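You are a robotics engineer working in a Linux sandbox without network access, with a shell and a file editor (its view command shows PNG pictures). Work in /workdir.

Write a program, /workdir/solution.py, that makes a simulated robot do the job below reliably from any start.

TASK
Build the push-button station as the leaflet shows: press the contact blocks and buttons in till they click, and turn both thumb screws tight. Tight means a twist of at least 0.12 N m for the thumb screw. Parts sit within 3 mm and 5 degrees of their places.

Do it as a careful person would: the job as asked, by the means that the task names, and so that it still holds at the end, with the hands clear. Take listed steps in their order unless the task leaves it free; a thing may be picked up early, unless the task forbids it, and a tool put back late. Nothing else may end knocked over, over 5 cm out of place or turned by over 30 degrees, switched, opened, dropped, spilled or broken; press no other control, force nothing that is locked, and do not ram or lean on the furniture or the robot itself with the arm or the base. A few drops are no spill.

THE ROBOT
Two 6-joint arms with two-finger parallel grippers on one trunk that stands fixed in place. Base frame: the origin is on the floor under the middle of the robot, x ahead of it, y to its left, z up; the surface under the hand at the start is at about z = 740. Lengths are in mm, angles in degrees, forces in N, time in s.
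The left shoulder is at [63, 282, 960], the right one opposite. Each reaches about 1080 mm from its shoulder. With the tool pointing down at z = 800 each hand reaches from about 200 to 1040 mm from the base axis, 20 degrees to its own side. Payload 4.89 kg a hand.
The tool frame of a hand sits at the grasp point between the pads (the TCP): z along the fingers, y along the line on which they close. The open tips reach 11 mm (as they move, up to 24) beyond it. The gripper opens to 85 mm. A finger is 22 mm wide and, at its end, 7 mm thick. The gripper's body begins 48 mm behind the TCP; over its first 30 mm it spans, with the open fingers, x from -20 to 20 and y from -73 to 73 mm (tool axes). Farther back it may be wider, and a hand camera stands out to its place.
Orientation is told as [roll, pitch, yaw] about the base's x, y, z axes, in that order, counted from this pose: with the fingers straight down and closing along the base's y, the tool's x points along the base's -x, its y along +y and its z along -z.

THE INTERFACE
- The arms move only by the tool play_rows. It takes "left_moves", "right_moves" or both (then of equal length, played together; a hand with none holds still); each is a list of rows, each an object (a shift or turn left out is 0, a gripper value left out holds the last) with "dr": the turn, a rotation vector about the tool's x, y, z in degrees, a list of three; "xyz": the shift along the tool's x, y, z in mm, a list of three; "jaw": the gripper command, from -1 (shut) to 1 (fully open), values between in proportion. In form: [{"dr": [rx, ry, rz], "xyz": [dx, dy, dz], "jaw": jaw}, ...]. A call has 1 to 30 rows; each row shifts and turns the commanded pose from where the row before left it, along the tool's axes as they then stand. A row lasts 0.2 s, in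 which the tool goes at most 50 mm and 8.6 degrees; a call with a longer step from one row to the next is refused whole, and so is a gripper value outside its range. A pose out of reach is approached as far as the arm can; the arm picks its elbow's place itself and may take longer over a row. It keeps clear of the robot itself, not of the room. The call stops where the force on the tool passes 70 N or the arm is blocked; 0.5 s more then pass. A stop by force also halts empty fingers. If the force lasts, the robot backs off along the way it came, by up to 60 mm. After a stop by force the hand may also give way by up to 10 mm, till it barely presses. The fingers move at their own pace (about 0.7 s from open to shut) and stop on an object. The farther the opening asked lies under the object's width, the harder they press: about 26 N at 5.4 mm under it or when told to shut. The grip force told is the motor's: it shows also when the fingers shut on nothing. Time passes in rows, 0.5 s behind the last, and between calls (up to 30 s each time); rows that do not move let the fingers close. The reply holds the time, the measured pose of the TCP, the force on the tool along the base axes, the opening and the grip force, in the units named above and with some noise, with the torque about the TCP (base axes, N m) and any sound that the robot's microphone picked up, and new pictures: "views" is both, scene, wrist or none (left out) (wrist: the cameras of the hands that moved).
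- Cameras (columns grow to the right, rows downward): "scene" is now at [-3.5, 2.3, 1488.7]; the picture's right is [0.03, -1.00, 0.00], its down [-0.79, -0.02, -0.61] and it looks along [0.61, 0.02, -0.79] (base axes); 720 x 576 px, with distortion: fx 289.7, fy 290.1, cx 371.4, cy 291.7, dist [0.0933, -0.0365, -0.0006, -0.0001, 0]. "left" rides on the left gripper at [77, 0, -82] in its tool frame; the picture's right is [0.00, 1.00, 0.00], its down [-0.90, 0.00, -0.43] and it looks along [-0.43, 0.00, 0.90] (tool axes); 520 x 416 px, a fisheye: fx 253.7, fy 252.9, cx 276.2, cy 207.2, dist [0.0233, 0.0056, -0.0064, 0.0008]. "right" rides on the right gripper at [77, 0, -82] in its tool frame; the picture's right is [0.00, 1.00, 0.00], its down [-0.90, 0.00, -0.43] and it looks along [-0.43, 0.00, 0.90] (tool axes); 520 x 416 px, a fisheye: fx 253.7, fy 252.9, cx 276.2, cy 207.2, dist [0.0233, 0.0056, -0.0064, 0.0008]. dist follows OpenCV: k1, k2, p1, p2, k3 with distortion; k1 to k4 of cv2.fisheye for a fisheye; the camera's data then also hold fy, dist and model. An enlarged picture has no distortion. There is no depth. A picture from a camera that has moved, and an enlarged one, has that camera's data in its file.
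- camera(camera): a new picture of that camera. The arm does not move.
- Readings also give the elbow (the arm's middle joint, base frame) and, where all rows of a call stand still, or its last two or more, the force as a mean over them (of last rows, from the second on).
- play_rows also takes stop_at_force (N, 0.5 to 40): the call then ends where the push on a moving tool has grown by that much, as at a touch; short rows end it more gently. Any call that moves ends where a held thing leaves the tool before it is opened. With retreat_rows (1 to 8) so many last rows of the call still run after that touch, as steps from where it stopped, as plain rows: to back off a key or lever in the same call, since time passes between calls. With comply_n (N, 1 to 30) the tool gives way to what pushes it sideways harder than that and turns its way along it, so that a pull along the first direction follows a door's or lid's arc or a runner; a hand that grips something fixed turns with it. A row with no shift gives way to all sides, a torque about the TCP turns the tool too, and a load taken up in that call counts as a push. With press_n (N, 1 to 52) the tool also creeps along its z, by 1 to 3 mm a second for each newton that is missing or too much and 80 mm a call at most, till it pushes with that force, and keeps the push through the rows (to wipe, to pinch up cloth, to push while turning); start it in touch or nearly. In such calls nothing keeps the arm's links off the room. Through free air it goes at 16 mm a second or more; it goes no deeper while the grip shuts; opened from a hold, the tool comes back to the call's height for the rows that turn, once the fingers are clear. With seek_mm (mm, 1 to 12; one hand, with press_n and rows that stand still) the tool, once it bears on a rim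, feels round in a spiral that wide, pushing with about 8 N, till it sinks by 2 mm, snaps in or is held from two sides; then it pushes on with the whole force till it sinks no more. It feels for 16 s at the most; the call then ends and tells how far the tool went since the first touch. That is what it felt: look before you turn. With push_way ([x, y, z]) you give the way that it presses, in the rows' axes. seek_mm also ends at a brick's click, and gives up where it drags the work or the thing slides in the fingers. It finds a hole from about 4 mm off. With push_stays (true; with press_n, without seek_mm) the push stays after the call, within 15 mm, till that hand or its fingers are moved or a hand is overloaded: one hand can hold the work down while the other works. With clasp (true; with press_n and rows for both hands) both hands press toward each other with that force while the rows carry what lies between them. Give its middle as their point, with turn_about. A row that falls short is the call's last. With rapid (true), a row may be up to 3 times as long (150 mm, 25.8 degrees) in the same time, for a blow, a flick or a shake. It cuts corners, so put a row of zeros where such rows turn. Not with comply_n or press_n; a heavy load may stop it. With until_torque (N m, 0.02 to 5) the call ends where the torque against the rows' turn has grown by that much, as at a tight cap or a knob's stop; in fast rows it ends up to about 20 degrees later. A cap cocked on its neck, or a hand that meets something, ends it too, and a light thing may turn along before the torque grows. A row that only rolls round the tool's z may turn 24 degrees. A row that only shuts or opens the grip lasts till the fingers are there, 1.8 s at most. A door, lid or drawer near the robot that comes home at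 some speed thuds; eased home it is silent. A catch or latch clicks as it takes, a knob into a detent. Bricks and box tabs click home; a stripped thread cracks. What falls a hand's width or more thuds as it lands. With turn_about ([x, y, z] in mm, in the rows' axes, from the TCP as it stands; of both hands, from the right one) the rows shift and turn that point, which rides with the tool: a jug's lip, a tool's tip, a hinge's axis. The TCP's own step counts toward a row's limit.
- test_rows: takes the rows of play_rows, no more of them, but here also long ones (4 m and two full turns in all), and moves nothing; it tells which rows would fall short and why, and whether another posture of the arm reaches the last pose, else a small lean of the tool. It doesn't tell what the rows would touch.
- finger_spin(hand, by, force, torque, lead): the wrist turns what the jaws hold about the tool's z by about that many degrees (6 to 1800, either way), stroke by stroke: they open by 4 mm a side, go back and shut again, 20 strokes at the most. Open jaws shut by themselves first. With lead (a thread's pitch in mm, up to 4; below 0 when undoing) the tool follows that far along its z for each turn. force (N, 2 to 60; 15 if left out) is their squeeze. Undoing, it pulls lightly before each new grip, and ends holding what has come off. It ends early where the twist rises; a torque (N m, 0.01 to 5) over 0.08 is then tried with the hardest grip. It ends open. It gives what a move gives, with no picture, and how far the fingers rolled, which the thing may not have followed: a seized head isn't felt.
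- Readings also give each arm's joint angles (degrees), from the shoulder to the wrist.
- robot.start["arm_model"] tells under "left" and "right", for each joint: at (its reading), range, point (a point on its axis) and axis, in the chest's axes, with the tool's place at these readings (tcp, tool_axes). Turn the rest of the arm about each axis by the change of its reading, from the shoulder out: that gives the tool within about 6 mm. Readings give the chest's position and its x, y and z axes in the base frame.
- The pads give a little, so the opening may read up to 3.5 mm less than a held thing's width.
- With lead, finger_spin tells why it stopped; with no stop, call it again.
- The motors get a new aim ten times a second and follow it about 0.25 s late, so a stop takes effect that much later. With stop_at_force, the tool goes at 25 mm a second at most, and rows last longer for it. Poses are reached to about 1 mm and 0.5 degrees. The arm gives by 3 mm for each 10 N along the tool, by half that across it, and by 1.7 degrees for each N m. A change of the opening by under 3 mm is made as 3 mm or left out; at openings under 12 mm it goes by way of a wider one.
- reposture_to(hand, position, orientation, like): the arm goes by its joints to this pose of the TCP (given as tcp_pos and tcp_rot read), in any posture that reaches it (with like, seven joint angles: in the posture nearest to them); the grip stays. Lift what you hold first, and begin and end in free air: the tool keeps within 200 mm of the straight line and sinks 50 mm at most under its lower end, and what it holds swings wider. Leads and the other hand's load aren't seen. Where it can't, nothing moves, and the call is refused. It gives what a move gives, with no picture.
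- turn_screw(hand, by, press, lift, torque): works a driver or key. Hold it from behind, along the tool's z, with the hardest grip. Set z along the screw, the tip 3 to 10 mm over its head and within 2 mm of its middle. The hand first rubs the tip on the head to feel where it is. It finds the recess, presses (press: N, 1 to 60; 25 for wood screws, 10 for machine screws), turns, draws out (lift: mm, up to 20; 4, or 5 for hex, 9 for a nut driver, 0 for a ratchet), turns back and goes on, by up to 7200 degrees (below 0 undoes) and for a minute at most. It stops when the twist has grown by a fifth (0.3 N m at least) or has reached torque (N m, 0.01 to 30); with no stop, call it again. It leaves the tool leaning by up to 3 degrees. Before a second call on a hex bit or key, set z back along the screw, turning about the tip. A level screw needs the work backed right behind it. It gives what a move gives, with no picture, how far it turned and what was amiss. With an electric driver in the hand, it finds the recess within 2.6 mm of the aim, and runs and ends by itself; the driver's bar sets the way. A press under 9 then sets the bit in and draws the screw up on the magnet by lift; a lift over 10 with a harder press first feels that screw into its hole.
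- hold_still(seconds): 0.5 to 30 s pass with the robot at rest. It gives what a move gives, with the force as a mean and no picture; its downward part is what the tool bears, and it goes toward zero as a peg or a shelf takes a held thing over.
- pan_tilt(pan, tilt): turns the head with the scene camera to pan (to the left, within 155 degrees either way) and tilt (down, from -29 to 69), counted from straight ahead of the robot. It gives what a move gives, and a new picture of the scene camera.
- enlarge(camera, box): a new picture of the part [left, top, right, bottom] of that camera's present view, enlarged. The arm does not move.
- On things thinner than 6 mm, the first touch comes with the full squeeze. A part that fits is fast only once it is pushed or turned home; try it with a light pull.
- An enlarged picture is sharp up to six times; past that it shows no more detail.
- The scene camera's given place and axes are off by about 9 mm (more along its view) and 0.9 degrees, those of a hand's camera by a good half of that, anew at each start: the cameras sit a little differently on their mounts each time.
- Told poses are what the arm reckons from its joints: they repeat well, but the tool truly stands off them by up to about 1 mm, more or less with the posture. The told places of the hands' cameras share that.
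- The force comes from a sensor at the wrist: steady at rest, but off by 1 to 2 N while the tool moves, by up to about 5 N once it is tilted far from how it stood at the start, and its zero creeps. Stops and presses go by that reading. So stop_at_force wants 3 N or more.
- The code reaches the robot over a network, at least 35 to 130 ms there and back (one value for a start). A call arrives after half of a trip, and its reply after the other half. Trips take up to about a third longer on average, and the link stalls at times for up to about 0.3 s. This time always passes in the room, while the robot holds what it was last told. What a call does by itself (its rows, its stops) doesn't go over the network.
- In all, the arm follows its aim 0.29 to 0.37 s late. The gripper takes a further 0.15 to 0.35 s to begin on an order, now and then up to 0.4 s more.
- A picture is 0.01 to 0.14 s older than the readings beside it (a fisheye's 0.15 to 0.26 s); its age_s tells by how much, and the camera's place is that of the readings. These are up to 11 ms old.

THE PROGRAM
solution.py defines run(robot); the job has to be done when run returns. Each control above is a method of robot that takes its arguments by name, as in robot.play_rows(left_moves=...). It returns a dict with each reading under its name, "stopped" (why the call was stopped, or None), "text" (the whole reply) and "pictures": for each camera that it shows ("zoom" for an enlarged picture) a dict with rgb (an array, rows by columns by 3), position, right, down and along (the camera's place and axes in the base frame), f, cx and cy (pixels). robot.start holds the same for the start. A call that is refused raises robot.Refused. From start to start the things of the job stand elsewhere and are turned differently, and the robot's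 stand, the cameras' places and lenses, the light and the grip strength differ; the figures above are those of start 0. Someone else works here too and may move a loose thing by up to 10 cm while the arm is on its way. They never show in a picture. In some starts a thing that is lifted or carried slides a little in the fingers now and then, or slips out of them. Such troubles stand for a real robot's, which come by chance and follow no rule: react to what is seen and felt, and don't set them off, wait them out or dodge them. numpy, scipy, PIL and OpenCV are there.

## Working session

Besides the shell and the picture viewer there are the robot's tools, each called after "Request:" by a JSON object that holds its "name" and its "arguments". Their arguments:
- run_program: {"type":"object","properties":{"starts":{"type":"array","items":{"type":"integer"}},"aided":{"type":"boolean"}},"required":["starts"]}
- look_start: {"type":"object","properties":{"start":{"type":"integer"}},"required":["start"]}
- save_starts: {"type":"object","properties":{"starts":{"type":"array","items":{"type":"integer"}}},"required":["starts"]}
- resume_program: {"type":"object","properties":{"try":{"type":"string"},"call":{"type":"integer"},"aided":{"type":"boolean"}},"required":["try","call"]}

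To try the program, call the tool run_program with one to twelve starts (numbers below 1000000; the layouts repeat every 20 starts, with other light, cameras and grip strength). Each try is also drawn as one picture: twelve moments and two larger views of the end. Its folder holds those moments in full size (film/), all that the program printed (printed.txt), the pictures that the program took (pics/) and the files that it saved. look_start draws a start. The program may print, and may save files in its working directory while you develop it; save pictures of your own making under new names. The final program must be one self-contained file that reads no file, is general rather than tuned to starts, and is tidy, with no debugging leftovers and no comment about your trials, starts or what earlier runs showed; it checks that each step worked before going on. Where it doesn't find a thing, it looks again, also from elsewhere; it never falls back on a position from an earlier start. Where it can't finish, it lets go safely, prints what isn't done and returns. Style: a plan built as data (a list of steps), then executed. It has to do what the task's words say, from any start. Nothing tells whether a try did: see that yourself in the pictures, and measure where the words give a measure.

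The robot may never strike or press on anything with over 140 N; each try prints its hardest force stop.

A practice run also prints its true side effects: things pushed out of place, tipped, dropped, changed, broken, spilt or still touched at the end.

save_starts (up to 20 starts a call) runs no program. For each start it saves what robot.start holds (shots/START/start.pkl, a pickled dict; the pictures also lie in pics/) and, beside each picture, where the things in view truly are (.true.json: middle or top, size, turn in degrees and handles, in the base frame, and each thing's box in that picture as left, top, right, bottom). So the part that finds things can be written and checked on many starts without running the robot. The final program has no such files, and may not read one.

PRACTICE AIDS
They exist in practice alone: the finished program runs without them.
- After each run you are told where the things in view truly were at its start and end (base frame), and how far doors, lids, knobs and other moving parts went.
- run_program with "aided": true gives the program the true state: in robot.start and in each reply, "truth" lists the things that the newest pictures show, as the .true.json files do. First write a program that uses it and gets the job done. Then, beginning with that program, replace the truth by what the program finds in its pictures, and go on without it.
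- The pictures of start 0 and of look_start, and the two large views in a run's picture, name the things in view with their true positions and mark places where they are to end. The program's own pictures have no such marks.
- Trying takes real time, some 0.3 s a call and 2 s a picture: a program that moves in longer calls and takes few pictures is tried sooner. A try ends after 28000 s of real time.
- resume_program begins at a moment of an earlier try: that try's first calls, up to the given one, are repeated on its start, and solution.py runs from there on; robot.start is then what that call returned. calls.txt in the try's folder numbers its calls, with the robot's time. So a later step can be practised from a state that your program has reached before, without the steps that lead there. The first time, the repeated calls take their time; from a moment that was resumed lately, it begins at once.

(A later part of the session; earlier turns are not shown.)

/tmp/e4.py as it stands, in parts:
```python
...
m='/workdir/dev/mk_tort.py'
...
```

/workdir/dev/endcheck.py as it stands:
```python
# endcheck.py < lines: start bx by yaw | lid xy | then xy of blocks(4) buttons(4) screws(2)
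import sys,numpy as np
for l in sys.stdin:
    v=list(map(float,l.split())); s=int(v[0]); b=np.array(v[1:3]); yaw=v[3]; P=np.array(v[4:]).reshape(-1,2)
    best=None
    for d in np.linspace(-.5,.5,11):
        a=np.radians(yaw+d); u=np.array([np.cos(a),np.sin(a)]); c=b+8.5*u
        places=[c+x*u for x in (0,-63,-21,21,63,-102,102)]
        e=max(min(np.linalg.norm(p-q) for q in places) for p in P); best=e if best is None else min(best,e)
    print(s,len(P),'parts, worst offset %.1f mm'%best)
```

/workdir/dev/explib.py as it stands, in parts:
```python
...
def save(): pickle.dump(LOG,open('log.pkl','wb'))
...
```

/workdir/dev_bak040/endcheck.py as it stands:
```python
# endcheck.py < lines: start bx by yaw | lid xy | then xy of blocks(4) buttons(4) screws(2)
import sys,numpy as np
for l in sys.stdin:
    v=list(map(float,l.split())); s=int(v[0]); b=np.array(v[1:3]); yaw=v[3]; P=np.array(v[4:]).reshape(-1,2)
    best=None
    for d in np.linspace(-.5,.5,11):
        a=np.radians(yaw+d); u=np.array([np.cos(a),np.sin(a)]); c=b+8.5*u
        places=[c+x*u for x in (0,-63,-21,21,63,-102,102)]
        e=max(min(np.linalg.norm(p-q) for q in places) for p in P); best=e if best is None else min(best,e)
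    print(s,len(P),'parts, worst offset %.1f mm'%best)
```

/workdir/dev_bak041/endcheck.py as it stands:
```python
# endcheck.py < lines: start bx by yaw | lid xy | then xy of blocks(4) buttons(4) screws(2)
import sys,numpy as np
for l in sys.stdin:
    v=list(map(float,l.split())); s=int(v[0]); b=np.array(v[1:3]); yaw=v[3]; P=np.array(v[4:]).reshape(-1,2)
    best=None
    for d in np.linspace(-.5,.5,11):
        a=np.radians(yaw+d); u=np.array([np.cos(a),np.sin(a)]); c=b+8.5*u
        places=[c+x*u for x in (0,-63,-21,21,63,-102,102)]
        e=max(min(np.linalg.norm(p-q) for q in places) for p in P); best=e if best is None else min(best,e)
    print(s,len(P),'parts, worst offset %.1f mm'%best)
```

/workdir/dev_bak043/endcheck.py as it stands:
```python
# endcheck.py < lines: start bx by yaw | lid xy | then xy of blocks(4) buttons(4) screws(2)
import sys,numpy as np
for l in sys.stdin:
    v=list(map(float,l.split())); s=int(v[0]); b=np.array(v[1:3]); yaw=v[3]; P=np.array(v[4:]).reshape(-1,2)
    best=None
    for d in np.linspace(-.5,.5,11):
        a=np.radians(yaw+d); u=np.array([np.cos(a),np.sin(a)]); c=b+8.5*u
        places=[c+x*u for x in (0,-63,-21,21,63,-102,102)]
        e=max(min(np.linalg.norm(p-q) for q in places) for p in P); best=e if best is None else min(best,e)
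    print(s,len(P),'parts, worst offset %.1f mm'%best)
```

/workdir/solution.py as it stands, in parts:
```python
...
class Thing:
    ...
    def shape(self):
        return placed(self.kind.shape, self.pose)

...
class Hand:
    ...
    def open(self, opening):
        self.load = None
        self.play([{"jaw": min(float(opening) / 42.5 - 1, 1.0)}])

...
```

Request:
{"name": "run_program", "arguments": {"starts": [1592,1713,1834,1955,2076,2197,2318,2439,2551,2664,2781,2906]}}

```text
start 1592: the program ran to its end; ended at 1304 s after 478 calls; force stops 0; side effects: none; picture: runs/043_start1592/film.png
truly, at the start (base frame, mm): station base middle [596.0, 116.0, 762.0], turned -79.0 degrees; station lid middle [702.0, 38.0, 753.0], turned 91.0 degrees; contact block middle [471.0, 11.0, 747.0], turned -134.0 degrees; push button middle [495.0, 180.0, 756.0], turned -13.0 degrees; contact block middle [510.0, 301.0, 747.0], turned -34.0 degrees; push button middle [498.0, -115.0, 756.0], turned -171.0 degrees; contact block middle [445.0, 124.0, 747.0], turned 38.0 degrees; push button middle [411.0, -232.0, 756.0], turned -6.0 degrees; contact block middle [454.0, 302.0, 747.0], turned 103.0 degrees; mushroom button middle [540.0, -212.0, 762.0], turned -8.0 degrees; thumb screw middle [576.0, 357.0, 759.0], turned 104.0 degrees; thumb screw middle [588.0, 309.0, 759.0], turned 104.0 degrees; screw stand middle [582.0, 333.0, 750.0], turned -76.0 degrees; shipping label middle [663.0, -480.0, 815.0], turned -90.0 degrees; stick box middle [440.0, -425.0, 754.0], turned -90.0 degrees; wrist camera middle [553.0, -470.0, 758.0], turned -86.0 degrees
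truly, at the end (base frame, mm): station base middle [597.0, 115.0, 762.0], turned -79.0 degrees; station lid middle [599.0, 107.0, 775.0], turned -79.0 degrees; contact block middle [595.0, 127.0, 758.0], turned 101.0 degrees; push button middle [587.0, 168.0, 791.0], turned -53.0 degrees; contact block middle [603.0, 86.0, 758.0], turned 101.0 degrees; push button middle [595.0, 127.0, 791.0], turned -109.0 degrees; contact block middle [586.0, 169.0, 758.0], turned 101.0 degrees; push button middle [603.0, 86.0, 791.0], turned -67.0 degrees; contact block middle [611.0, 45.0, 758.0], turned 101.0 degrees; mushroom button middle [611.0, 45.0, 796.0], turned -106.0 degrees; thumb screw middle [619.0, 7.0, 787.0], turned 85.0 degrees; thumb screw middle [579.0, 207.0, 787.0], turned 95.0 degrees
first green contact block: the fingers met 0 mm instead of the green block
mushroom button: the mushroom button is slipping in the right hand
mushroom button: the mushroom button slipped out of the right hand
The station is built.

start 1713: the program ran to its end; ended at 1227 s after 455 calls; force stops 0; side effects: none; picture: runs/043_start1713/film.png
truly, at the start (base frame, mm): station base middle [599.0, 39.0, 762.0], turned 76.0 degrees; station lid middle [721.0, 131.0, 753.0], turned -83.0 degrees; contact block middle [736.0, 341.0, 747.0], turned 127.0 degrees; push button middle [732.0, -69.0, 756.0], turned 166.0 degrees; contact block middle [394.0, 421.0, 747.0], turned -10.0 degrees; push button middle [485.0, -153.0, 756.0], turned -7.0 degrees; contact block middle [537.0, 223.0, 747.0], turned 173.0 degrees; push button middle [653.0, -172.0, 756.0], turned 2.0 degrees; contact block middle [529.0, 338.0, 747.0], turned -9.0 degrees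; mushroom button middle [520.0, -301.0, 762.0], turned -125.0 degrees; thumb screw middle [631.0, 350.0, 759.0], turned 84.0 degrees; thumb screw middle [626.0, 300.0, 759.0], turned 84.0 degrees; shipping label middle [663.0, -480.0, 815.0], turned -90.0 degrees; screw stand middle [629.0, 325.0, 750.0], turned -96.0 degrees; label feeder middle [701.0, -480.0, 777.0], turned -90.0 degrees; wrist camera middle [553.0, -470.0, 758.0], turned -86.0 degrees
truly, at the end (base frame, mm): station base middle [590.0, 39.0, 762.0], turned 76.0 degrees; station lid middle [593.0, 47.0, 775.0], turned 76.0 degrees; contact block middle [587.0, 27.0, 758.0], turned 76.0 degrees; push button middle [577.0, -14.0, 791.0], turned -155.0 degrees; contact block middle [598.0, 67.0, 758.0], turned 76.0 degrees; push button middle [587.0, 27.0, 791.0], turned 43.0 degrees; contact block middle [577.0, -14.0, 758.0], turned 75.0 degrees; push button middle [598.0, 67.0, 791.0], turned 45.0 degrees; contact block middle [608.0, 108.0, 758.0], turned 76.0 degrees; mushroom button middle [608.0, 108.0, 796.0], turned -71.0 degrees; thumb screw middle [617.0, 146.0, 787.0], turned 80.0 degrees; thumb screw middle [567.0, -52.0, 787.0], turned 55.0 degrees
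second green contact block: the green block did not go in
second green contact block: the green block did not go in
second green contact block: the green block did not go in
The station is built.

start 1834: the program ran to its end; ended at 1446 s after 548 calls; force stops 0; side effects: none; picture: runs/043_start1834/film.png
truly, at the start (base frame, mm): station base middle [507.0, 60.0, 762.0], turned -102.0 degrees; station lid middle [636.0, 46.0, 753.0], turned -90.0 degrees; contact block middle [480.0, 285.0, 747.0], turned -64.0 degrees; push button middle [381.0, -158.0, 756.0], turned -76.0 degrees; contact block middle [339.0, 442.0, 747.0], turned 172.0 degrees; push button middle [549.0, -141.0, 756.0], turned -127.0 degrees; contact block middle [465.0, 349.0, 747.0], turned 63.0 degrees; push button middle [376.0, 19.0, 756.0], turned 13.0 degrees; contact block middle [311.0, 208.0, 747.0], turned 163.0 degrees; mushroom button middle [397.0, -267.0, 762.0], turned -32.0 degrees; thumb screw middle [632.0, 360.0, 759.0], turned 104.0 degrees; thumb screw middle [644.0, 312.0, 759.0], turned 104.0 degrees; screw stand middle [638.0, 336.0, 750.0], turned -76.0 degrees; leaflet middle [795.0, 47.0, 873.0], turned -95.0 degrees; shipping label middle [563.0, -480.0, 815.0], turned -90.0 degrees; label feeder middle [601.0, -480.0, 777.0], turned -90.0 degrees
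truly, at the end (base frame, mm): station base middle [506.0, 53.0, 762.0], turned -101.0 degrees; station lid middle [504.0, 45.0, 775.0], turned -101.0 degrees; contact block middle [516.0, 107.0, 758.0], turned 79.0 degrees; push button middle [516.0, 106.0, 791.0], turned -43.0 degrees; contact block middle [500.0, 24.0, 758.0], turned 79.0 degrees; push button middle [508.0, 65.0, 791.0], turned -79.0 degrees; contact block middle [508.0, 66.0, 758.0], turned 79.0 degrees; push button middle [500.0, 24.0, 791.0], turned 60.0 degrees; contact block middle [491.0, -17.0, 758.0], turned 79.0 degrees; mushroom button middle [492.0, -17.0, 796.0], turned 20.0 degrees; thumb screw middle [484.0, -55.0, 787.0], turned 84.0 degrees; thumb screw middle [524.0, 145.0, 787.0], turned 68.0 degrees
first green contact block: the green block did not go in
first green contact block: the green block did not go in
first green contact block: the green block slipped out of the right hand
first green contact block: the green block came out again
third green contact block: the green block slipped out of the left hand
third green contact block: the green block slipped out of the left hand
The station is built.

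start 1955: the program ran to its end; ended at 1152 s after 429 calls; force stops 0; side effects: none; picture: runs/043_start1955/film.png
truly, at the start (base frame, mm): station base middle [308.0, -69.0, 762.0], turned -82.0 degrees; station lid middle [549.0, -13.0, 753.0], turned -79.0 degrees; contact block middle [405.0, 164.0, 747.0], turned 127.0 degrees; push button middle [356.0, -317.0, 756.0], turned 176.0 degrees; contact block middle [608.0, 257.0, 747.0], turned 165.0 degrees; push button middle [407.0, -91.0, 756.0], turned -118.0 degrees; contact block middle [328.0, 101.0, 747.0], turned 121.0 degrees; push button middle [489.0, -382.0, 756.0], turned -15.0 degrees; contact block middle [254.0, 178.0, 747.0], turned -3.0 degrees; mushroom button middle [354.0, -247.0, 762.0], turned 141.0 degrees; thumb screw middle [436.0, 299.0, 759.0], turned 76.0 degrees; thumb screw middle [425.0, 251.0, 759.0], turned 76.0 degrees; shipping label middle [513.0, -580.0, 815.0], turned -90.0 degrees; leaflet middle [771.0, -21.0, 873.0], turned -89.0 degrees; label feeder middle [551.0, -580.0, 777.0], turned -90.0 degrees; wrist camera middle [403.0, -570.0, 758.0], turned -86.0 degrees
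truly, at the end (base frame, mm): station base middle [306.0, -67.0, 762.0], turned -82.0 degrees; station lid middle [307.0, -75.0, 775.0], turned -82.0 degrees; contact block middle [304.0, -54.0, 758.0], turned 99.0 degrees; push button middle [298.0, -13.0, 791.0], turned 129.0 degrees; contact block middle [310.0, -96.0, 758.0], turned -82.0 degrees; push button middle [304.0, -55.0, 791.0], turned -157.0 degrees; contact block middle [298.0, -13.0, 758.0], turned 98.0 degrees; push button middle [310.0, -96.0, 791.0], turned -62.0 degrees; contact block middle [316.0, -138.0, 758.0], turned 99.0 degrees; mushroom button middle [316.0, -138.0, 796.0], turned 90.0 degrees; thumb screw middle [321.0, -176.0, 787.0], turned 65.0 degrees; thumb screw middle [292.0, 26.0, 787.0], turned 71.0 degrees
third green contact block: the green block slipped out of the left hand
first thumb screw: the thumb screw did not go in
The station is built.

start 2076: the program ran to its end; ended at 1275 s after 466 calls; force stops 0; side effects: none; picture: runs/043_start2076/film.png
truly, at the start (base frame, mm): station base middle [514.0, 26.0, 762.0], turned -88.0 degrees; station lid middle [656.0, -8.0, 753.0], turned -98.0 degrees; contact block middle [675.0, 251.0, 747.0], turned -117.0 degrees; push button middle [511.0, -367.0, 756.0], turned 117.0 degrees; contact block middle [607.0, 197.0, 747.0], turned -174.0 degrees; push button middle [604.0, -260.0, 756.0], turned 123.0 degrees; contact block middle [401.0, 235.0, 747.0], turned -60.0 degrees; push button middle [430.0, 55.0, 756.0], turned 43.0 degrees; contact block middle [375.0, 110.0, 747.0], turned -91.0 degrees; mushroom button middle [391.0, -135.0, 762.0], turned -77.0 degrees; thumb screw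 middle [516.0, 255.0, 759.0], turned 98.0 degrees; thumb screw middle [522.0, 205.0, 759.0], turned 98.0 degrees; shipping label middle [613.0, -530.0, 815.0], turned -90.0 degrees; wrist camera middle [503.0, -520.0, 758.0], turned -86.0 degrees; stick box middle [390.0, -475.0, 754.0], turned -90.0 degrees; screw stand middle [519.0, 230.0, 750.0], turned -82.0 degrees
truly, at the end (base frame, mm): station base middle [509.0, 22.0, 762.0], turned -87.0 degrees; station lid middle [509.0, 14.0, 775.0], turned -87.0 degrees; contact block middle [510.0, -8.0, 758.0], turned 93.0 degrees; push button middle [506.0, 77.0, 791.0], turned 67.0 degrees; contact block middle [505.0, 76.0, 758.0], turned 92.0 degrees; push button middle [508.0, 35.0, 791.0], turned -144.0 degrees; contact block middle [508.0, 34.0, 758.0], turned 93.0 degrees; push button middle [511.0, -7.0, 791.0], turned 98.0 degrees; contact block middle [513.0, -50.0, 758.0], turned 94.0 degrees; mushroom button middle [513.0, -49.0, 796.0], turned -113.0 degrees; thumb screw middle [515.0, -89.0, 787.0], turned 81.0 degrees; thumb screw middle [503.0, 115.0, 787.0], turned 96.0 degrees
red contact block: the red block slipped out of the right hand
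blue button: the blue button slipped out of the right hand
The station is built.

start 2197: the program ran to its end; ended at 1183 s after 445 calls; force stops 0; side effects: none; picture: runs/043_start2197/film.png
truly, at the start (base frame, mm): station base middle [512.0, 38.0, 762.0], turned -93.0 degrees; station lid middle [635.0, -9.0, 753.0], turned -107.0 degrees; contact block middle [417.0, -46.0, 747.0], turned 147.0 degrees; push button middle [459.0, -335.0, 756.0], turned -44.0 degrees; contact block middle [446.0, 295.0, 747.0], turned -127.0 degrees; push button middle [481.0, -222.0, 756.0], turned -51.0 degrees; contact block middle [380.0, 368.0, 747.0], turned -3.0 degrees; push button middle [422.0, -258.0, 756.0], turned -160.0 degrees; contact block middle [565.0, 402.0, 747.0], turned -49.0 degrees; mushroom button middle [337.0, 82.0, 762.0], turned -160.0 degrees; thumb screw middle [619.0, 284.0, 759.0], turned 88.0 degrees; thumb screw middle [618.0, 234.0, 759.0], turned 88.0 degrees; screw stand middle [618.0, 259.0, 750.0], turned -92.0 degrees; leaflet middle [863.0, 81.0, 873.0], turned -88.0 degrees; shipping label middle [613.0, -530.0, 815.0], turned -90.0 degrees; label feeder middle [651.0, -530.0, 777.0], turned -90.0 degrees
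truly, at the end (base frame, mm): station base middle [506.0, 25.0, 762.0], turned -90.0 degrees; station lid middle [506.0, 17.0, 775.0], turned -90.0 degrees; contact block middle [506.0, 80.0, 758.0], turned -90.0 degrees; push button middle [506.0, 80.0, 791.0], turned 46.0 degrees; contact block middle [506.0, 38.0, 758.0], turned 90.0 degrees; push button middle [506.0, 38.0, 791.0], turned 9.0 degrees; contact block middle [506.0, -4.0, 758.0], turned 90.0 degrees; push button middle [506.0, -4.0, 791.0], turned 132.0 degrees; contact block middle [506.0, -46.0, 758.0], turned 90.0 degrees; mushroom button middle [506.0, -46.0, 796.0], turned -102.0 degrees; thumb screw middle [506.0, -85.0, 787.0], turned 81.0 degrees; thumb screw middle [506.0, 119.0, 787.0], turned 50.0 degrees
third green contact block: the green block slipped out of the left hand
green button: the green button did not go in
The station is built.

start 2318: the program ran to its end; ended at 1070 s after 399 calls; force stops 0; side effects: none; picture: runs/043_start2318/film.png
truly, at the start (base frame, mm): station base middle [422.0, -171.0, 762.0], turned 91.0 degrees; station lid middle [527.0, 28.0, 753.0], turned 173.0 degrees; contact block middle [639.0, 233.0, 747.0], turned -131.0 degrees; push button middle [530.0, -360.0, 756.0], turned -8.0 degrees; contact block middle [734.0, 263.0, 747.0], turned 71.0 degrees; push button middle [527.0, -424.0, 756.0], turned -11.0 degrees; contact block middle [506.0, -71.0, 747.0], turned 173.0 degrees; push button middle [509.0, -212.0, 756.0], turned 3.0 degrees; contact block middle [520.0, 268.0, 747.0], turned 120.0 degrees; mushroom button middle [617.0, -417.0, 762.0], turned 170.0 degrees; thumb screw middle [726.0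, 156.0, 759.0], turned 89.0 degrees; thumb screw middle [725.0, 106.0, 759.0], turned 89.0 degrees; stick box middle [490.0, -525.0, 754.0], turned -90.0 degrees; screw stand middle [726.0, 131.0, 750.0], turned -91.0 degrees; sensor box middle [490.0, -618.0, 758.0], turned -90.0 degrees; wrist camera middle [603.0, -570.0, 758.0], turned -86.0 degrees
truly, at the end (base frame, mm): station base middle [421.0, -171.0, 762.0], turned 90.0 degrees; station lid middle [422.0, -163.0, 775.0], turned 90.0 degrees; contact block middle [422.0, -183.0, 758.0], turned 90.0 degrees; push button middle [422.0, -226.0, 791.0], turned -61.0 degrees; contact block middle [421.0, -141.0, 758.0], turned 90.0 degrees; push button middle [422.0, -184.0, 791.0], turned -64.0 degrees; contact block middle [422.0, -225.0, 758.0], turned -89.0 degrees; push button middle [421.0, -142.0, 791.0], turned 73.0 degrees; contact block middle [421.0, -99.0, 758.0], turned 90.0 degrees; mushroom button middle [421.0, -100.0, 796.0], turned 105.0 degrees; thumb screw middle [420.0, -60.0, 787.0], turned 78.0 degrees; thumb screw middle [422.0, -264.0, 787.0], turned 42.0 degrees
The station is built.

start 2439: the program ran to its end; ended at 1235 s after 460 calls; force stops 0; side effects: none; picture: runs/043_start2439/film.png
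truly, at the start (base frame, mm): station base middle [370.0, -55.0, 762.0], turned -173.0 degrees; station lid middle [512.0, 110.0, 753.0], turned 168.0 degrees; contact block middle [359.0, 36.0, 747.0], turned -15.0 degrees; push button middle [340.0, -243.0, 756.0], turned 55.0 degrees; contact block middle [482.0, 204.0, 747.0], turned 104.0 degrees; push button middle [568.0, -231.0, 756.0], turned 50.0 degrees; contact block middle [443.0, 292.0, 747.0], turned -151.0 degrees; push button middle [492.0, -143.0, 756.0], turned 51.0 degrees; contact block middle [342.0, 161.0, 747.0], turned 152.0 degrees; mushroom button middle [447.0, -215.0, 762.0], turned -140.0 degrees; thumb screw middle [514.0, 310.0, 759.0], turned 93.0 degrees; thumb screw middle [516.0, 260.0, 759.0], turned 93.0 degrees; shipping label middle [513.0, -530.0, 815.0], turned -90.0 degrees; label feeder middle [551.0, -530.0, 777.0], turned -90.0 degrees; leaflet middle [763.0, -24.0, 873.0], turned -87.0 degrees; screw stand middle [515.0, 285.0, 750.0], turned -87.0 degrees
truly, at the end (base frame, mm): station base middle [369.0, -59.0, 762.0], turned -172.0 degrees; station lid middle [361.0, -59.0, 775.0], turned -172.0 degrees; contact block middle [423.0, -51.0, 758.0], turned 7.0 degrees; push button middle [423.0, -51.0, 791.0], turned 59.0 degrees; contact block middle [381.0, -57.0, 758.0], turned 8.0 degrees; push button middle [381.0, -56.0, 791.0], turned 157.0 degrees; contact block middle [340.0, -63.0, 758.0], turned 8.0 degrees; push button middle [340.0, -62.0, 791.0], turned 48.0 degrees; contact block middle [298.0, -68.0, 758.0], turned 8.0 degrees; mushroom button middle [298.0, -68.0, 796.0], turned -147.0 degrees; thumb screw middle [259.0, -74.0, 787.0],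 turned 84.0 degrees; thumb screw middle [461.0, -46.0, 787.0], turned 84.0 degrees
truly, parts that move: shipping carton left top flap turns from 90 (shut) to 0 (open) degrees: 0 at the start, 0 to 0 on the way, 0 at the end
blue button: the blue button slipped out of the right hand
The station is built.

start 2551: the program ran to its end; ended at 1174 s after 433 calls; force stops 0; side effects: none; picture: runs/043_start2551/film.png
truly, at the start (base frame, mm): station base middle [448.0, 86.0, 762.0], turned -85.0 degrees; station lid middle [656.0, -83.0, 753.0], turned -72.0 degrees; contact block middle [506.0, 265.0, 747.0], turned -168.0 degrees; push button middle [543.0, -70.0, 756.0], turned 147.0 degrees; contact block middle [602.0, 91.0, 747.0], turned -86.0 degrees; push button middle [392.0, -132.0, 756.0], turned -43.0 degrees; contact block middle [450.0, 335.0, 747.0], turned -97.0 degrees; push button middle [394.0, -372.0, 756.0], turned 120.0 degrees; contact block middle [648.0, 245.0, 747.0], turned -94.0 degrees; mushroom button middle [409.0, -264.0, 762.0], turned -121.0 degrees; thumb screw middle [638.0, 350.0, 759.0], turned 114.0 degrees; thumb screw middle [659.0, 304.0, 759.0], turned 114.0 degrees; screw stand middle [648.0, 327.0, 750.0], turned -66.0 degrees; shipping label middle [663.0, -530.0, 815.0], turned -90.0 degrees; wrist camera middle [553.0, -520.0, 758.0], turned -86.0 degrees; label feeder middle [701.0, -530.0, 777.0], turned -90.0 degrees
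truly, at the end (base frame, mm): station base middle [445.0, 82.0, 762.0], turned -86.0 degrees; station lid middle [445.0, 73.0, 775.0], turned -86.0 degrees; contact block middle [444.0, 94.0, 758.0], turned 94.0 degrees; push button middle [441.0, 136.0, 791.0], turned 105.0 degrees; contact block middle [441.0, 136.0, 758.0], turned 95.0 degrees; push button middle [444.0, 94.0, 791.0], turned -90.0 degrees; contact block middle [447.0, 52.0, 758.0], turned 94.0 degrees; push button middle [447.0, 52.0, 791.0], turned 67.0 degrees; contact block middle [450.0, 10.0, 758.0], turned 93.0 degrees; mushroom button middle [450.0, 10.0, 796.0], turned 176.0 degrees; thumb screw middle [453.0, -28.0, 787.0], turned 101.0 degrees; thumb screw middle [438.0, 175.0, 787.0], turned 100.0 degrees
first green contact block: the green block did not go in
second green contact block: the fingers met 0 mm instead of the green block
The station is built.

start 2664: the program ran to its end; ended at 1185 s after 439 calls; force stops 0; side effects: none; picture: runs/043_start2664/film.png
truly, at the start (base frame, mm): station base middle [582.0, 70.0, 762.0], turned -92.0 degrees; station lid middle [742.0, 202.0, 753.0], turned -86.0 degrees; contact block middle [672.0, -9.0, 747.0], turned -91.0 degrees; push button middle [540.0, -203.0, 756.0], turned 111.0 degrees; contact block middle [501.0, 337.0, 747.0], turned -37.0 degrees; push button middle [499.0, 26.0, 756.0], turned -150.0 degrees; contact block middle [399.0, 238.0, 747.0], turned 37.0 degrees; push button middle [671.0, -248.0, 756.0], turned 82.0 degrees; contact block middle [664.0, 308.0, 747.0], turned -87.0 degrees; mushroom button middle [550.0, -141.0, 762.0], turned -98.0 degrees; thumb screw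 middle [604.0, 295.0, 759.0], turned 74.0 degrees; thumb screw middle [590.0, 247.0, 759.0], turned 74.0 degrees; screw stand middle [597.0, 271.0, 750.0], turned -106.0 degrees; shipping label middle [663.0, -480.0, 815.0], turned -90.0 degrees; label feeder middle [701.0, -480.0, 777.0], turned -90.0 degrees; wrist camera middle [553.0, -470.0, 758.0], turned -86.0 degrees
truly, at the end (base frame, mm): station base middle [581.0, 66.0, 762.0], turned -92.0 degrees; station lid middle [581.0, 57.0, 775.0], turned -92.0 degrees; contact block middle [583.0, 120.0, 758.0], turned -92.0 degrees; push button middle [583.0, 120.0, 791.0], turned 167.0 degrees; contact block middle [580.0, 36.0, 758.0], turned 88.0 degrees; push button middle [581.0, 78.0, 791.0], turned -100.0 degrees; contact block middle [582.0, 78.0, 758.0], turned 88.0 degrees; push button middle [580.0, 36.0, 791.0], turned 151.0 degrees; contact block middle [578.0, -6.0, 758.0], turned 88.0 degrees; mushroom button middle [578.0, -6.0, 796.0], turned -49.0 degrees; thumb screw middle [577.0, -45.0, 787.0], turned 48.0 degrees; thumb screw middle [585.0, 159.0, 787.0], turned 51.0 degrees
first green contact block: the fingers met 0 mm instead of the green block
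The station is built.

start 2781: the program ran to its end; ended at 1174 s after 452 calls; force stops 0; side effects: none; picture: runs/043_start2781/film.png
truly, at the start (base frame, mm): station base middle [478.0, 136.0, 762.0], turned -160.0 degrees; station lid middle [641.0, -153.0, 753.0], turned -117.0 degrees; contact block middle [489.0, -52.0, 747.0], turned -70.0 degrees; push button middle [409.0, -199.0, 756.0], turned 112.0 degrees; contact block middle [602.0, 319.0, 747.0], turned 107.0 degrees; push button middle [403.0, -106.0, 756.0], turned 141.0 degrees; contact block middle [479.0, 267.0, 747.0], turned 2.0 degrees; push button middle [554.0, 21.0, 756.0], turned -174.0 degrees; contact block middle [435.0, 317.0, 747.0], turned -99.0 degrees; mushroom button middle [503.0, -115.0, 762.0], turned -72.0 degrees; thumb screw middle [713.0, 218.0, 759.0], turned 68.0 degrees; thumb screw middle [694.0, 172.0, 759.0], turned 68.0 degrees; leaflet middle [864.0, -47.0, 873.0], turned -92.0 degrees; screw stand middle [704.0, 195.0, 750.0], turned -112.0 degrees; shipping label middle [613.0, -530.0, 815.0], turned -90.0 degrees; label feeder middle [651.0, -530.0, 777.0], turned -90.0 degrees
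truly, at the end (base frame, mm): station base middle [467.0, 130.0, 762.0], turned -157.0 degrees; station lid middle [460.0, 126.0, 775.0], turned -157.0 degrees; contact block middle [479.0, 135.0, 758.0], turned -158.0 degrees; push button middle [517.0, 151.0, 791.0], turned 107.0 degrees; contact block middle [440.0, 118.0, 758.0], turned 24.0 degrees; push button middle [479.0, 134.0, 791.0], turned 156.0 degrees; contact block middle [517.0, 151.0, 758.0], turned 23.0 degrees; push button middle [440.0, 118.0, 791.0], turned 178.0 degrees; contact block middle [402.0, 101.0, 758.0], turned 23.0 degrees; mushroom button middle [402.0, 101.0, 796.0], turned -79.0 degrees; thumb screw middle [366.0, 86.0, 787.0], turned 28.0 degrees; thumb screw middle [553.0, 167.0, 787.0], turned 33.0 degrees
second green contact block: the green block did not go in
second green contact block: the green block did not go in
second green contact block: the green block did not go in
The station is built.

start 2906: the program ran to its end; ended at 1113 s after 398 calls; force stops 0; side effects: none; picture: runs/043_start2906/film.png
truly, at the start (base frame, mm): station base middle [708.0, -278.0, 762.0], turned 174.0 degrees; station lid middle [701.0, -93.0, 753.0], turned 83.0 degrees; contact block middle [548.0, 12.0, 747.0], turned 73.0 degrees; push button middle [465.0, -146.0, 756.0], turned -95.0 degrees; contact block middle [513.0, 271.0, 747.0], turned 109.0 degrees; push button middle [657.0, -366.0, 756.0], turned -116.0 degrees; contact block middle [686.0, 79.0, 747.0], turned 61.0 degrees; push button middle [584.0, -88.0, 756.0], turned -96.0 degrees; contact block middle [591.0, 304.0, 747.0], turned -13.0 degrees; mushroom button middle [544.0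, -425.0, 762.0], turned 109.0 degrees; thumb screw middle [724.0, 216.0, 759.0], turned 91.0 degrees; thumb screw middle [725.0, 166.0, 759.0], turned 91.0 degrees; shipping label middle [713.0, -580.0, 815.0], turned -90.0 degrees; screw stand middle [724.0, 191.0, 750.0], turned -89.0 degrees; stick box middle [490.0, -525.0, 754.0], turned -90.0 degrees; wrist camera middle [603.0, -570.0, 758.0], turned -86.0 degrees
truly, at the end (base frame, mm): station base middle [703.0, -280.0, 762.0], turned 174.0 degrees; station lid middle [695.0, -279.0, 775.0], turned 174.0 degrees; contact block middle [758.0, -285.0, 758.0], turned 174.0 degrees; push button middle [758.0, -285.0, 791.0], turned -94.0 degrees; contact block middle [674.0, -277.0, 758.0], turned 174.0 degrees; push button middle [716.0, -281.0, 791.0], turned -115.0 degrees; contact block middle [716.0, -281.0, 758.0], turned 175.0 degrees; push button middle [674.0, -277.0, 791.0], turned -97.0 degrees; contact block middle [632.0, -273.0, 758.0], turned 174.0 degrees; mushroom button middle [632.0, -273.0, 796.0], turned 101.0 degrees; thumb screw middle [594.0, -269.0, 787.0], turned 69.0 degrees; thumb screw middle [797.0, -289.0, 787.0], turned 80.0 degrees
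The station is built.
```

```bash
cd /workdir; md5sum solution.py runs/043_start1592/solution.py; python3 dev/endcheck.py <<'E'
1592 597 115 -79 599 107 595 127 587 168 603 86 595 127 586 169 603 86 611 45 611 45 619 7 579 207
1713 590 39 76 593 47 587 27 577 -14 598 67 587 27 577 -14 598 67 608 108 608 108 617 146 567 -52
1834 506 53 -101 504 45 516 107 516 106 500 24 508 65 508 66 500 24 491 -17 492 -17 484 -55 524 145
1955 306 -67 -82 307 -75 304 -54 298 -13 310 -96 304 -55 298 -13 310 -96 316 -138 316 -138 321 -176 292 26
2076 509 22 -87 509 14 510 -8 506 77 505 76 508 35 508 34 511 -7 513 -50 513 -49 515 -89 503 115
2197 506 25 -90 506 17 506 80 506 80 506 38 506 38 506 -4 506 -4 506 -46 506 -46 506 -85 506 119
2318 421 -171 90 422 -163 422 -183 422 -226 421 -141 422 -184 422 -225 421 -142 421 -99 421 -100 420 -60 422 -264
2439 369 -59 -172 361 -59 423 -51 423 -51 381 -57 381 -56 340 -63 340 -62 298 -68 298 -68 259 -74 461 -46
2551 445 82 -86 445 73 444 94 441 136 441 136 444 94 447 52 447 52 450 10 450 10 453 -28 438 175
2664 581 66 -92 581 57 583 120 583 120 580 36 581 78 582 78 580 36 578 -6 578 -6 577 -45 585 159
2781 467 130 -157 460 126 479 135 517 151 440 118 479 134 517 151 440 118 402 101 402 101 366 86 553 167
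2906 703 -280 174 695 -279 758 -285 758 -285 674 -277 716 -281 716 -281 674 -277 632 -273 632 -273 594 -269 797 -289
E
grep -c "slipped out" runs/043_*/printed.txt; grep -c "did not go in" runs/043_*/printed.txt | tr '\n' ' '; python3 - <<'E'
from PIL import Image, ImageDraw
import glob
runs=sorted(glob.glob('/workdir/runs/043_*'))
W=Image.new('RGB',(4*340,3*230))
for k,r in enumerate(runs):
    f=sorted(glob.glob(r+'/film/*.png'))[-1]; im=Image.open(f).convert('RGB')
    import numpy as np, cv2
    a=np.array(im).astype(float); y=((np.minimum(a[...,0],a[...,1])-a[...,2]*1.9)>15).astype(np.float32)
    y[:a.shape[0]*30//100]=0; y[:,:150]=0; y[:,560:]=0
    b=cv2.blur(y,(31,15)); cy,cx=np.unravel_index(b.argmax(),b.shape)
    c=im.crop((cx-68,cy-46,cx+68,cy+46)).resize((340,230),Image.LANCZOS); ImageDraw.Draw(c).text((4,4),r[-9:],fill=(255,0,255))
    W.paste(c,(k%4*340,k//4*230))
W.save('/workdir/pics/m.png')
E
```

```text
7d75ad0fb7f28f92a7f208c58cd6144d  solution.py
7d75ad0fb7f28f92a7f208c58cd6144d  runs/043_start1592/solution.py
1592 11 parts, worst offset 0.7 mm
1713 11 parts, worst offset 0.9 mm
1834 11 parts, worst offset 1.0 mm
1955 11 parts, worst offset 0.8 mm
2076 11 parts, worst offset 0.9 mm
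2197 11 parts, worst offset 0.5 mm
2318 11 parts, worst offset 1.1 mm
2439 11 parts, worst offset 1.3 mm
2551 11 parts, worst offset 0.8 mm
2664 11 parts, worst offset 0.7 mm
2781 11 parts, worst offset 1.1 mm
2906 11 parts, worst offset 1.0 mm
runs/043_start1592/printed.txt:1
runs/043_start1713/printed.txt:0
runs/043_start1834/printed.txt:3
runs/043_start1955/printed.txt:1
runs/043_start2076/printed.txt:2
runs/043_start2197/printed.txt:1
runs/043_start2318/printed.txt:0
runs/043_start2439/printed.txt:1
runs/043_start2551/printed.txt:0
runs/043_start2664/printed.txt:0
runs/043_start2781/printed.txt:0
runs/043_start2906/printed.txt:0
runs/043_start1592/printed.txt:0 runs/043_start1713/printed.txt:3 runs/043_start1834/printed.txt:2 runs/043_start1955/printed.txt:1 runs/043_start2076/printed.txt:0 runs/043_start2197/printed.txt:1 runs/043_start2318/printed.txt:0 runs/043_start2439/printed.txt:0 runs/043_start2551/printed.txt:1 runs/043_start2664/printed.txt:0 runs/043_start2781/printed.txt:3 runs/043_start2906/printed.txt:0 
```

View /workdir/pics/m.png

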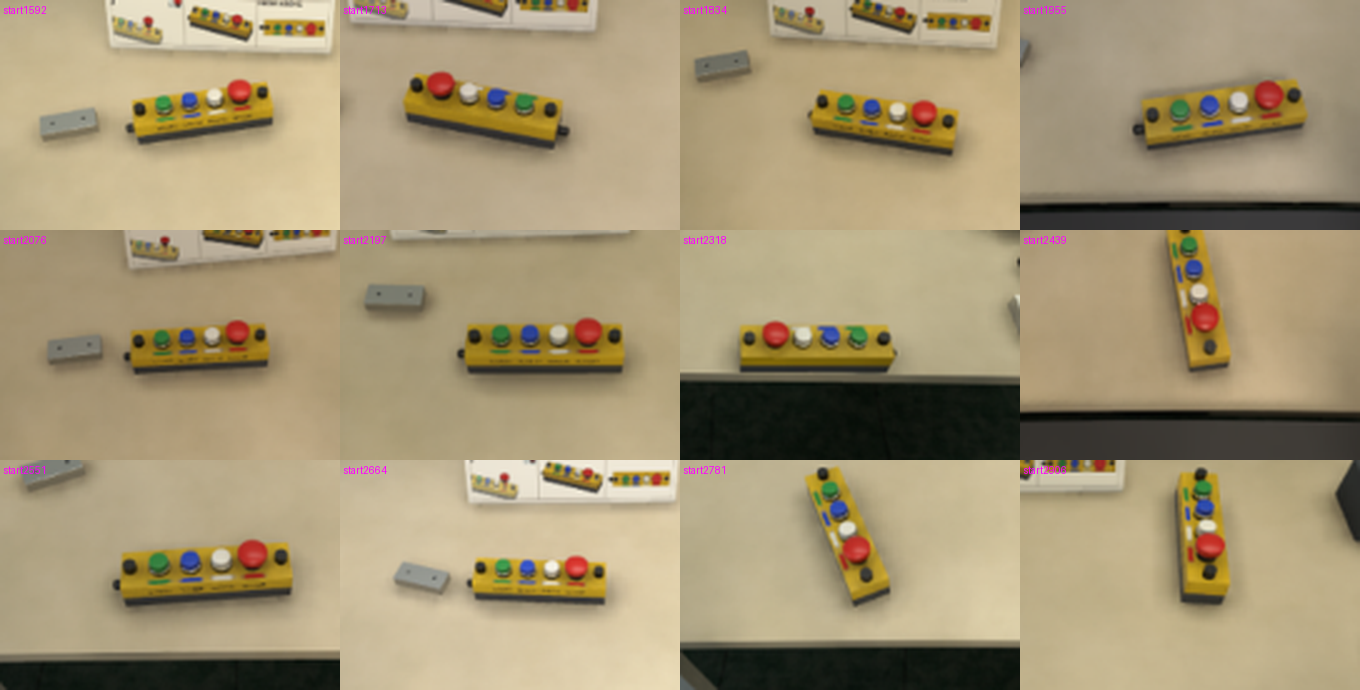

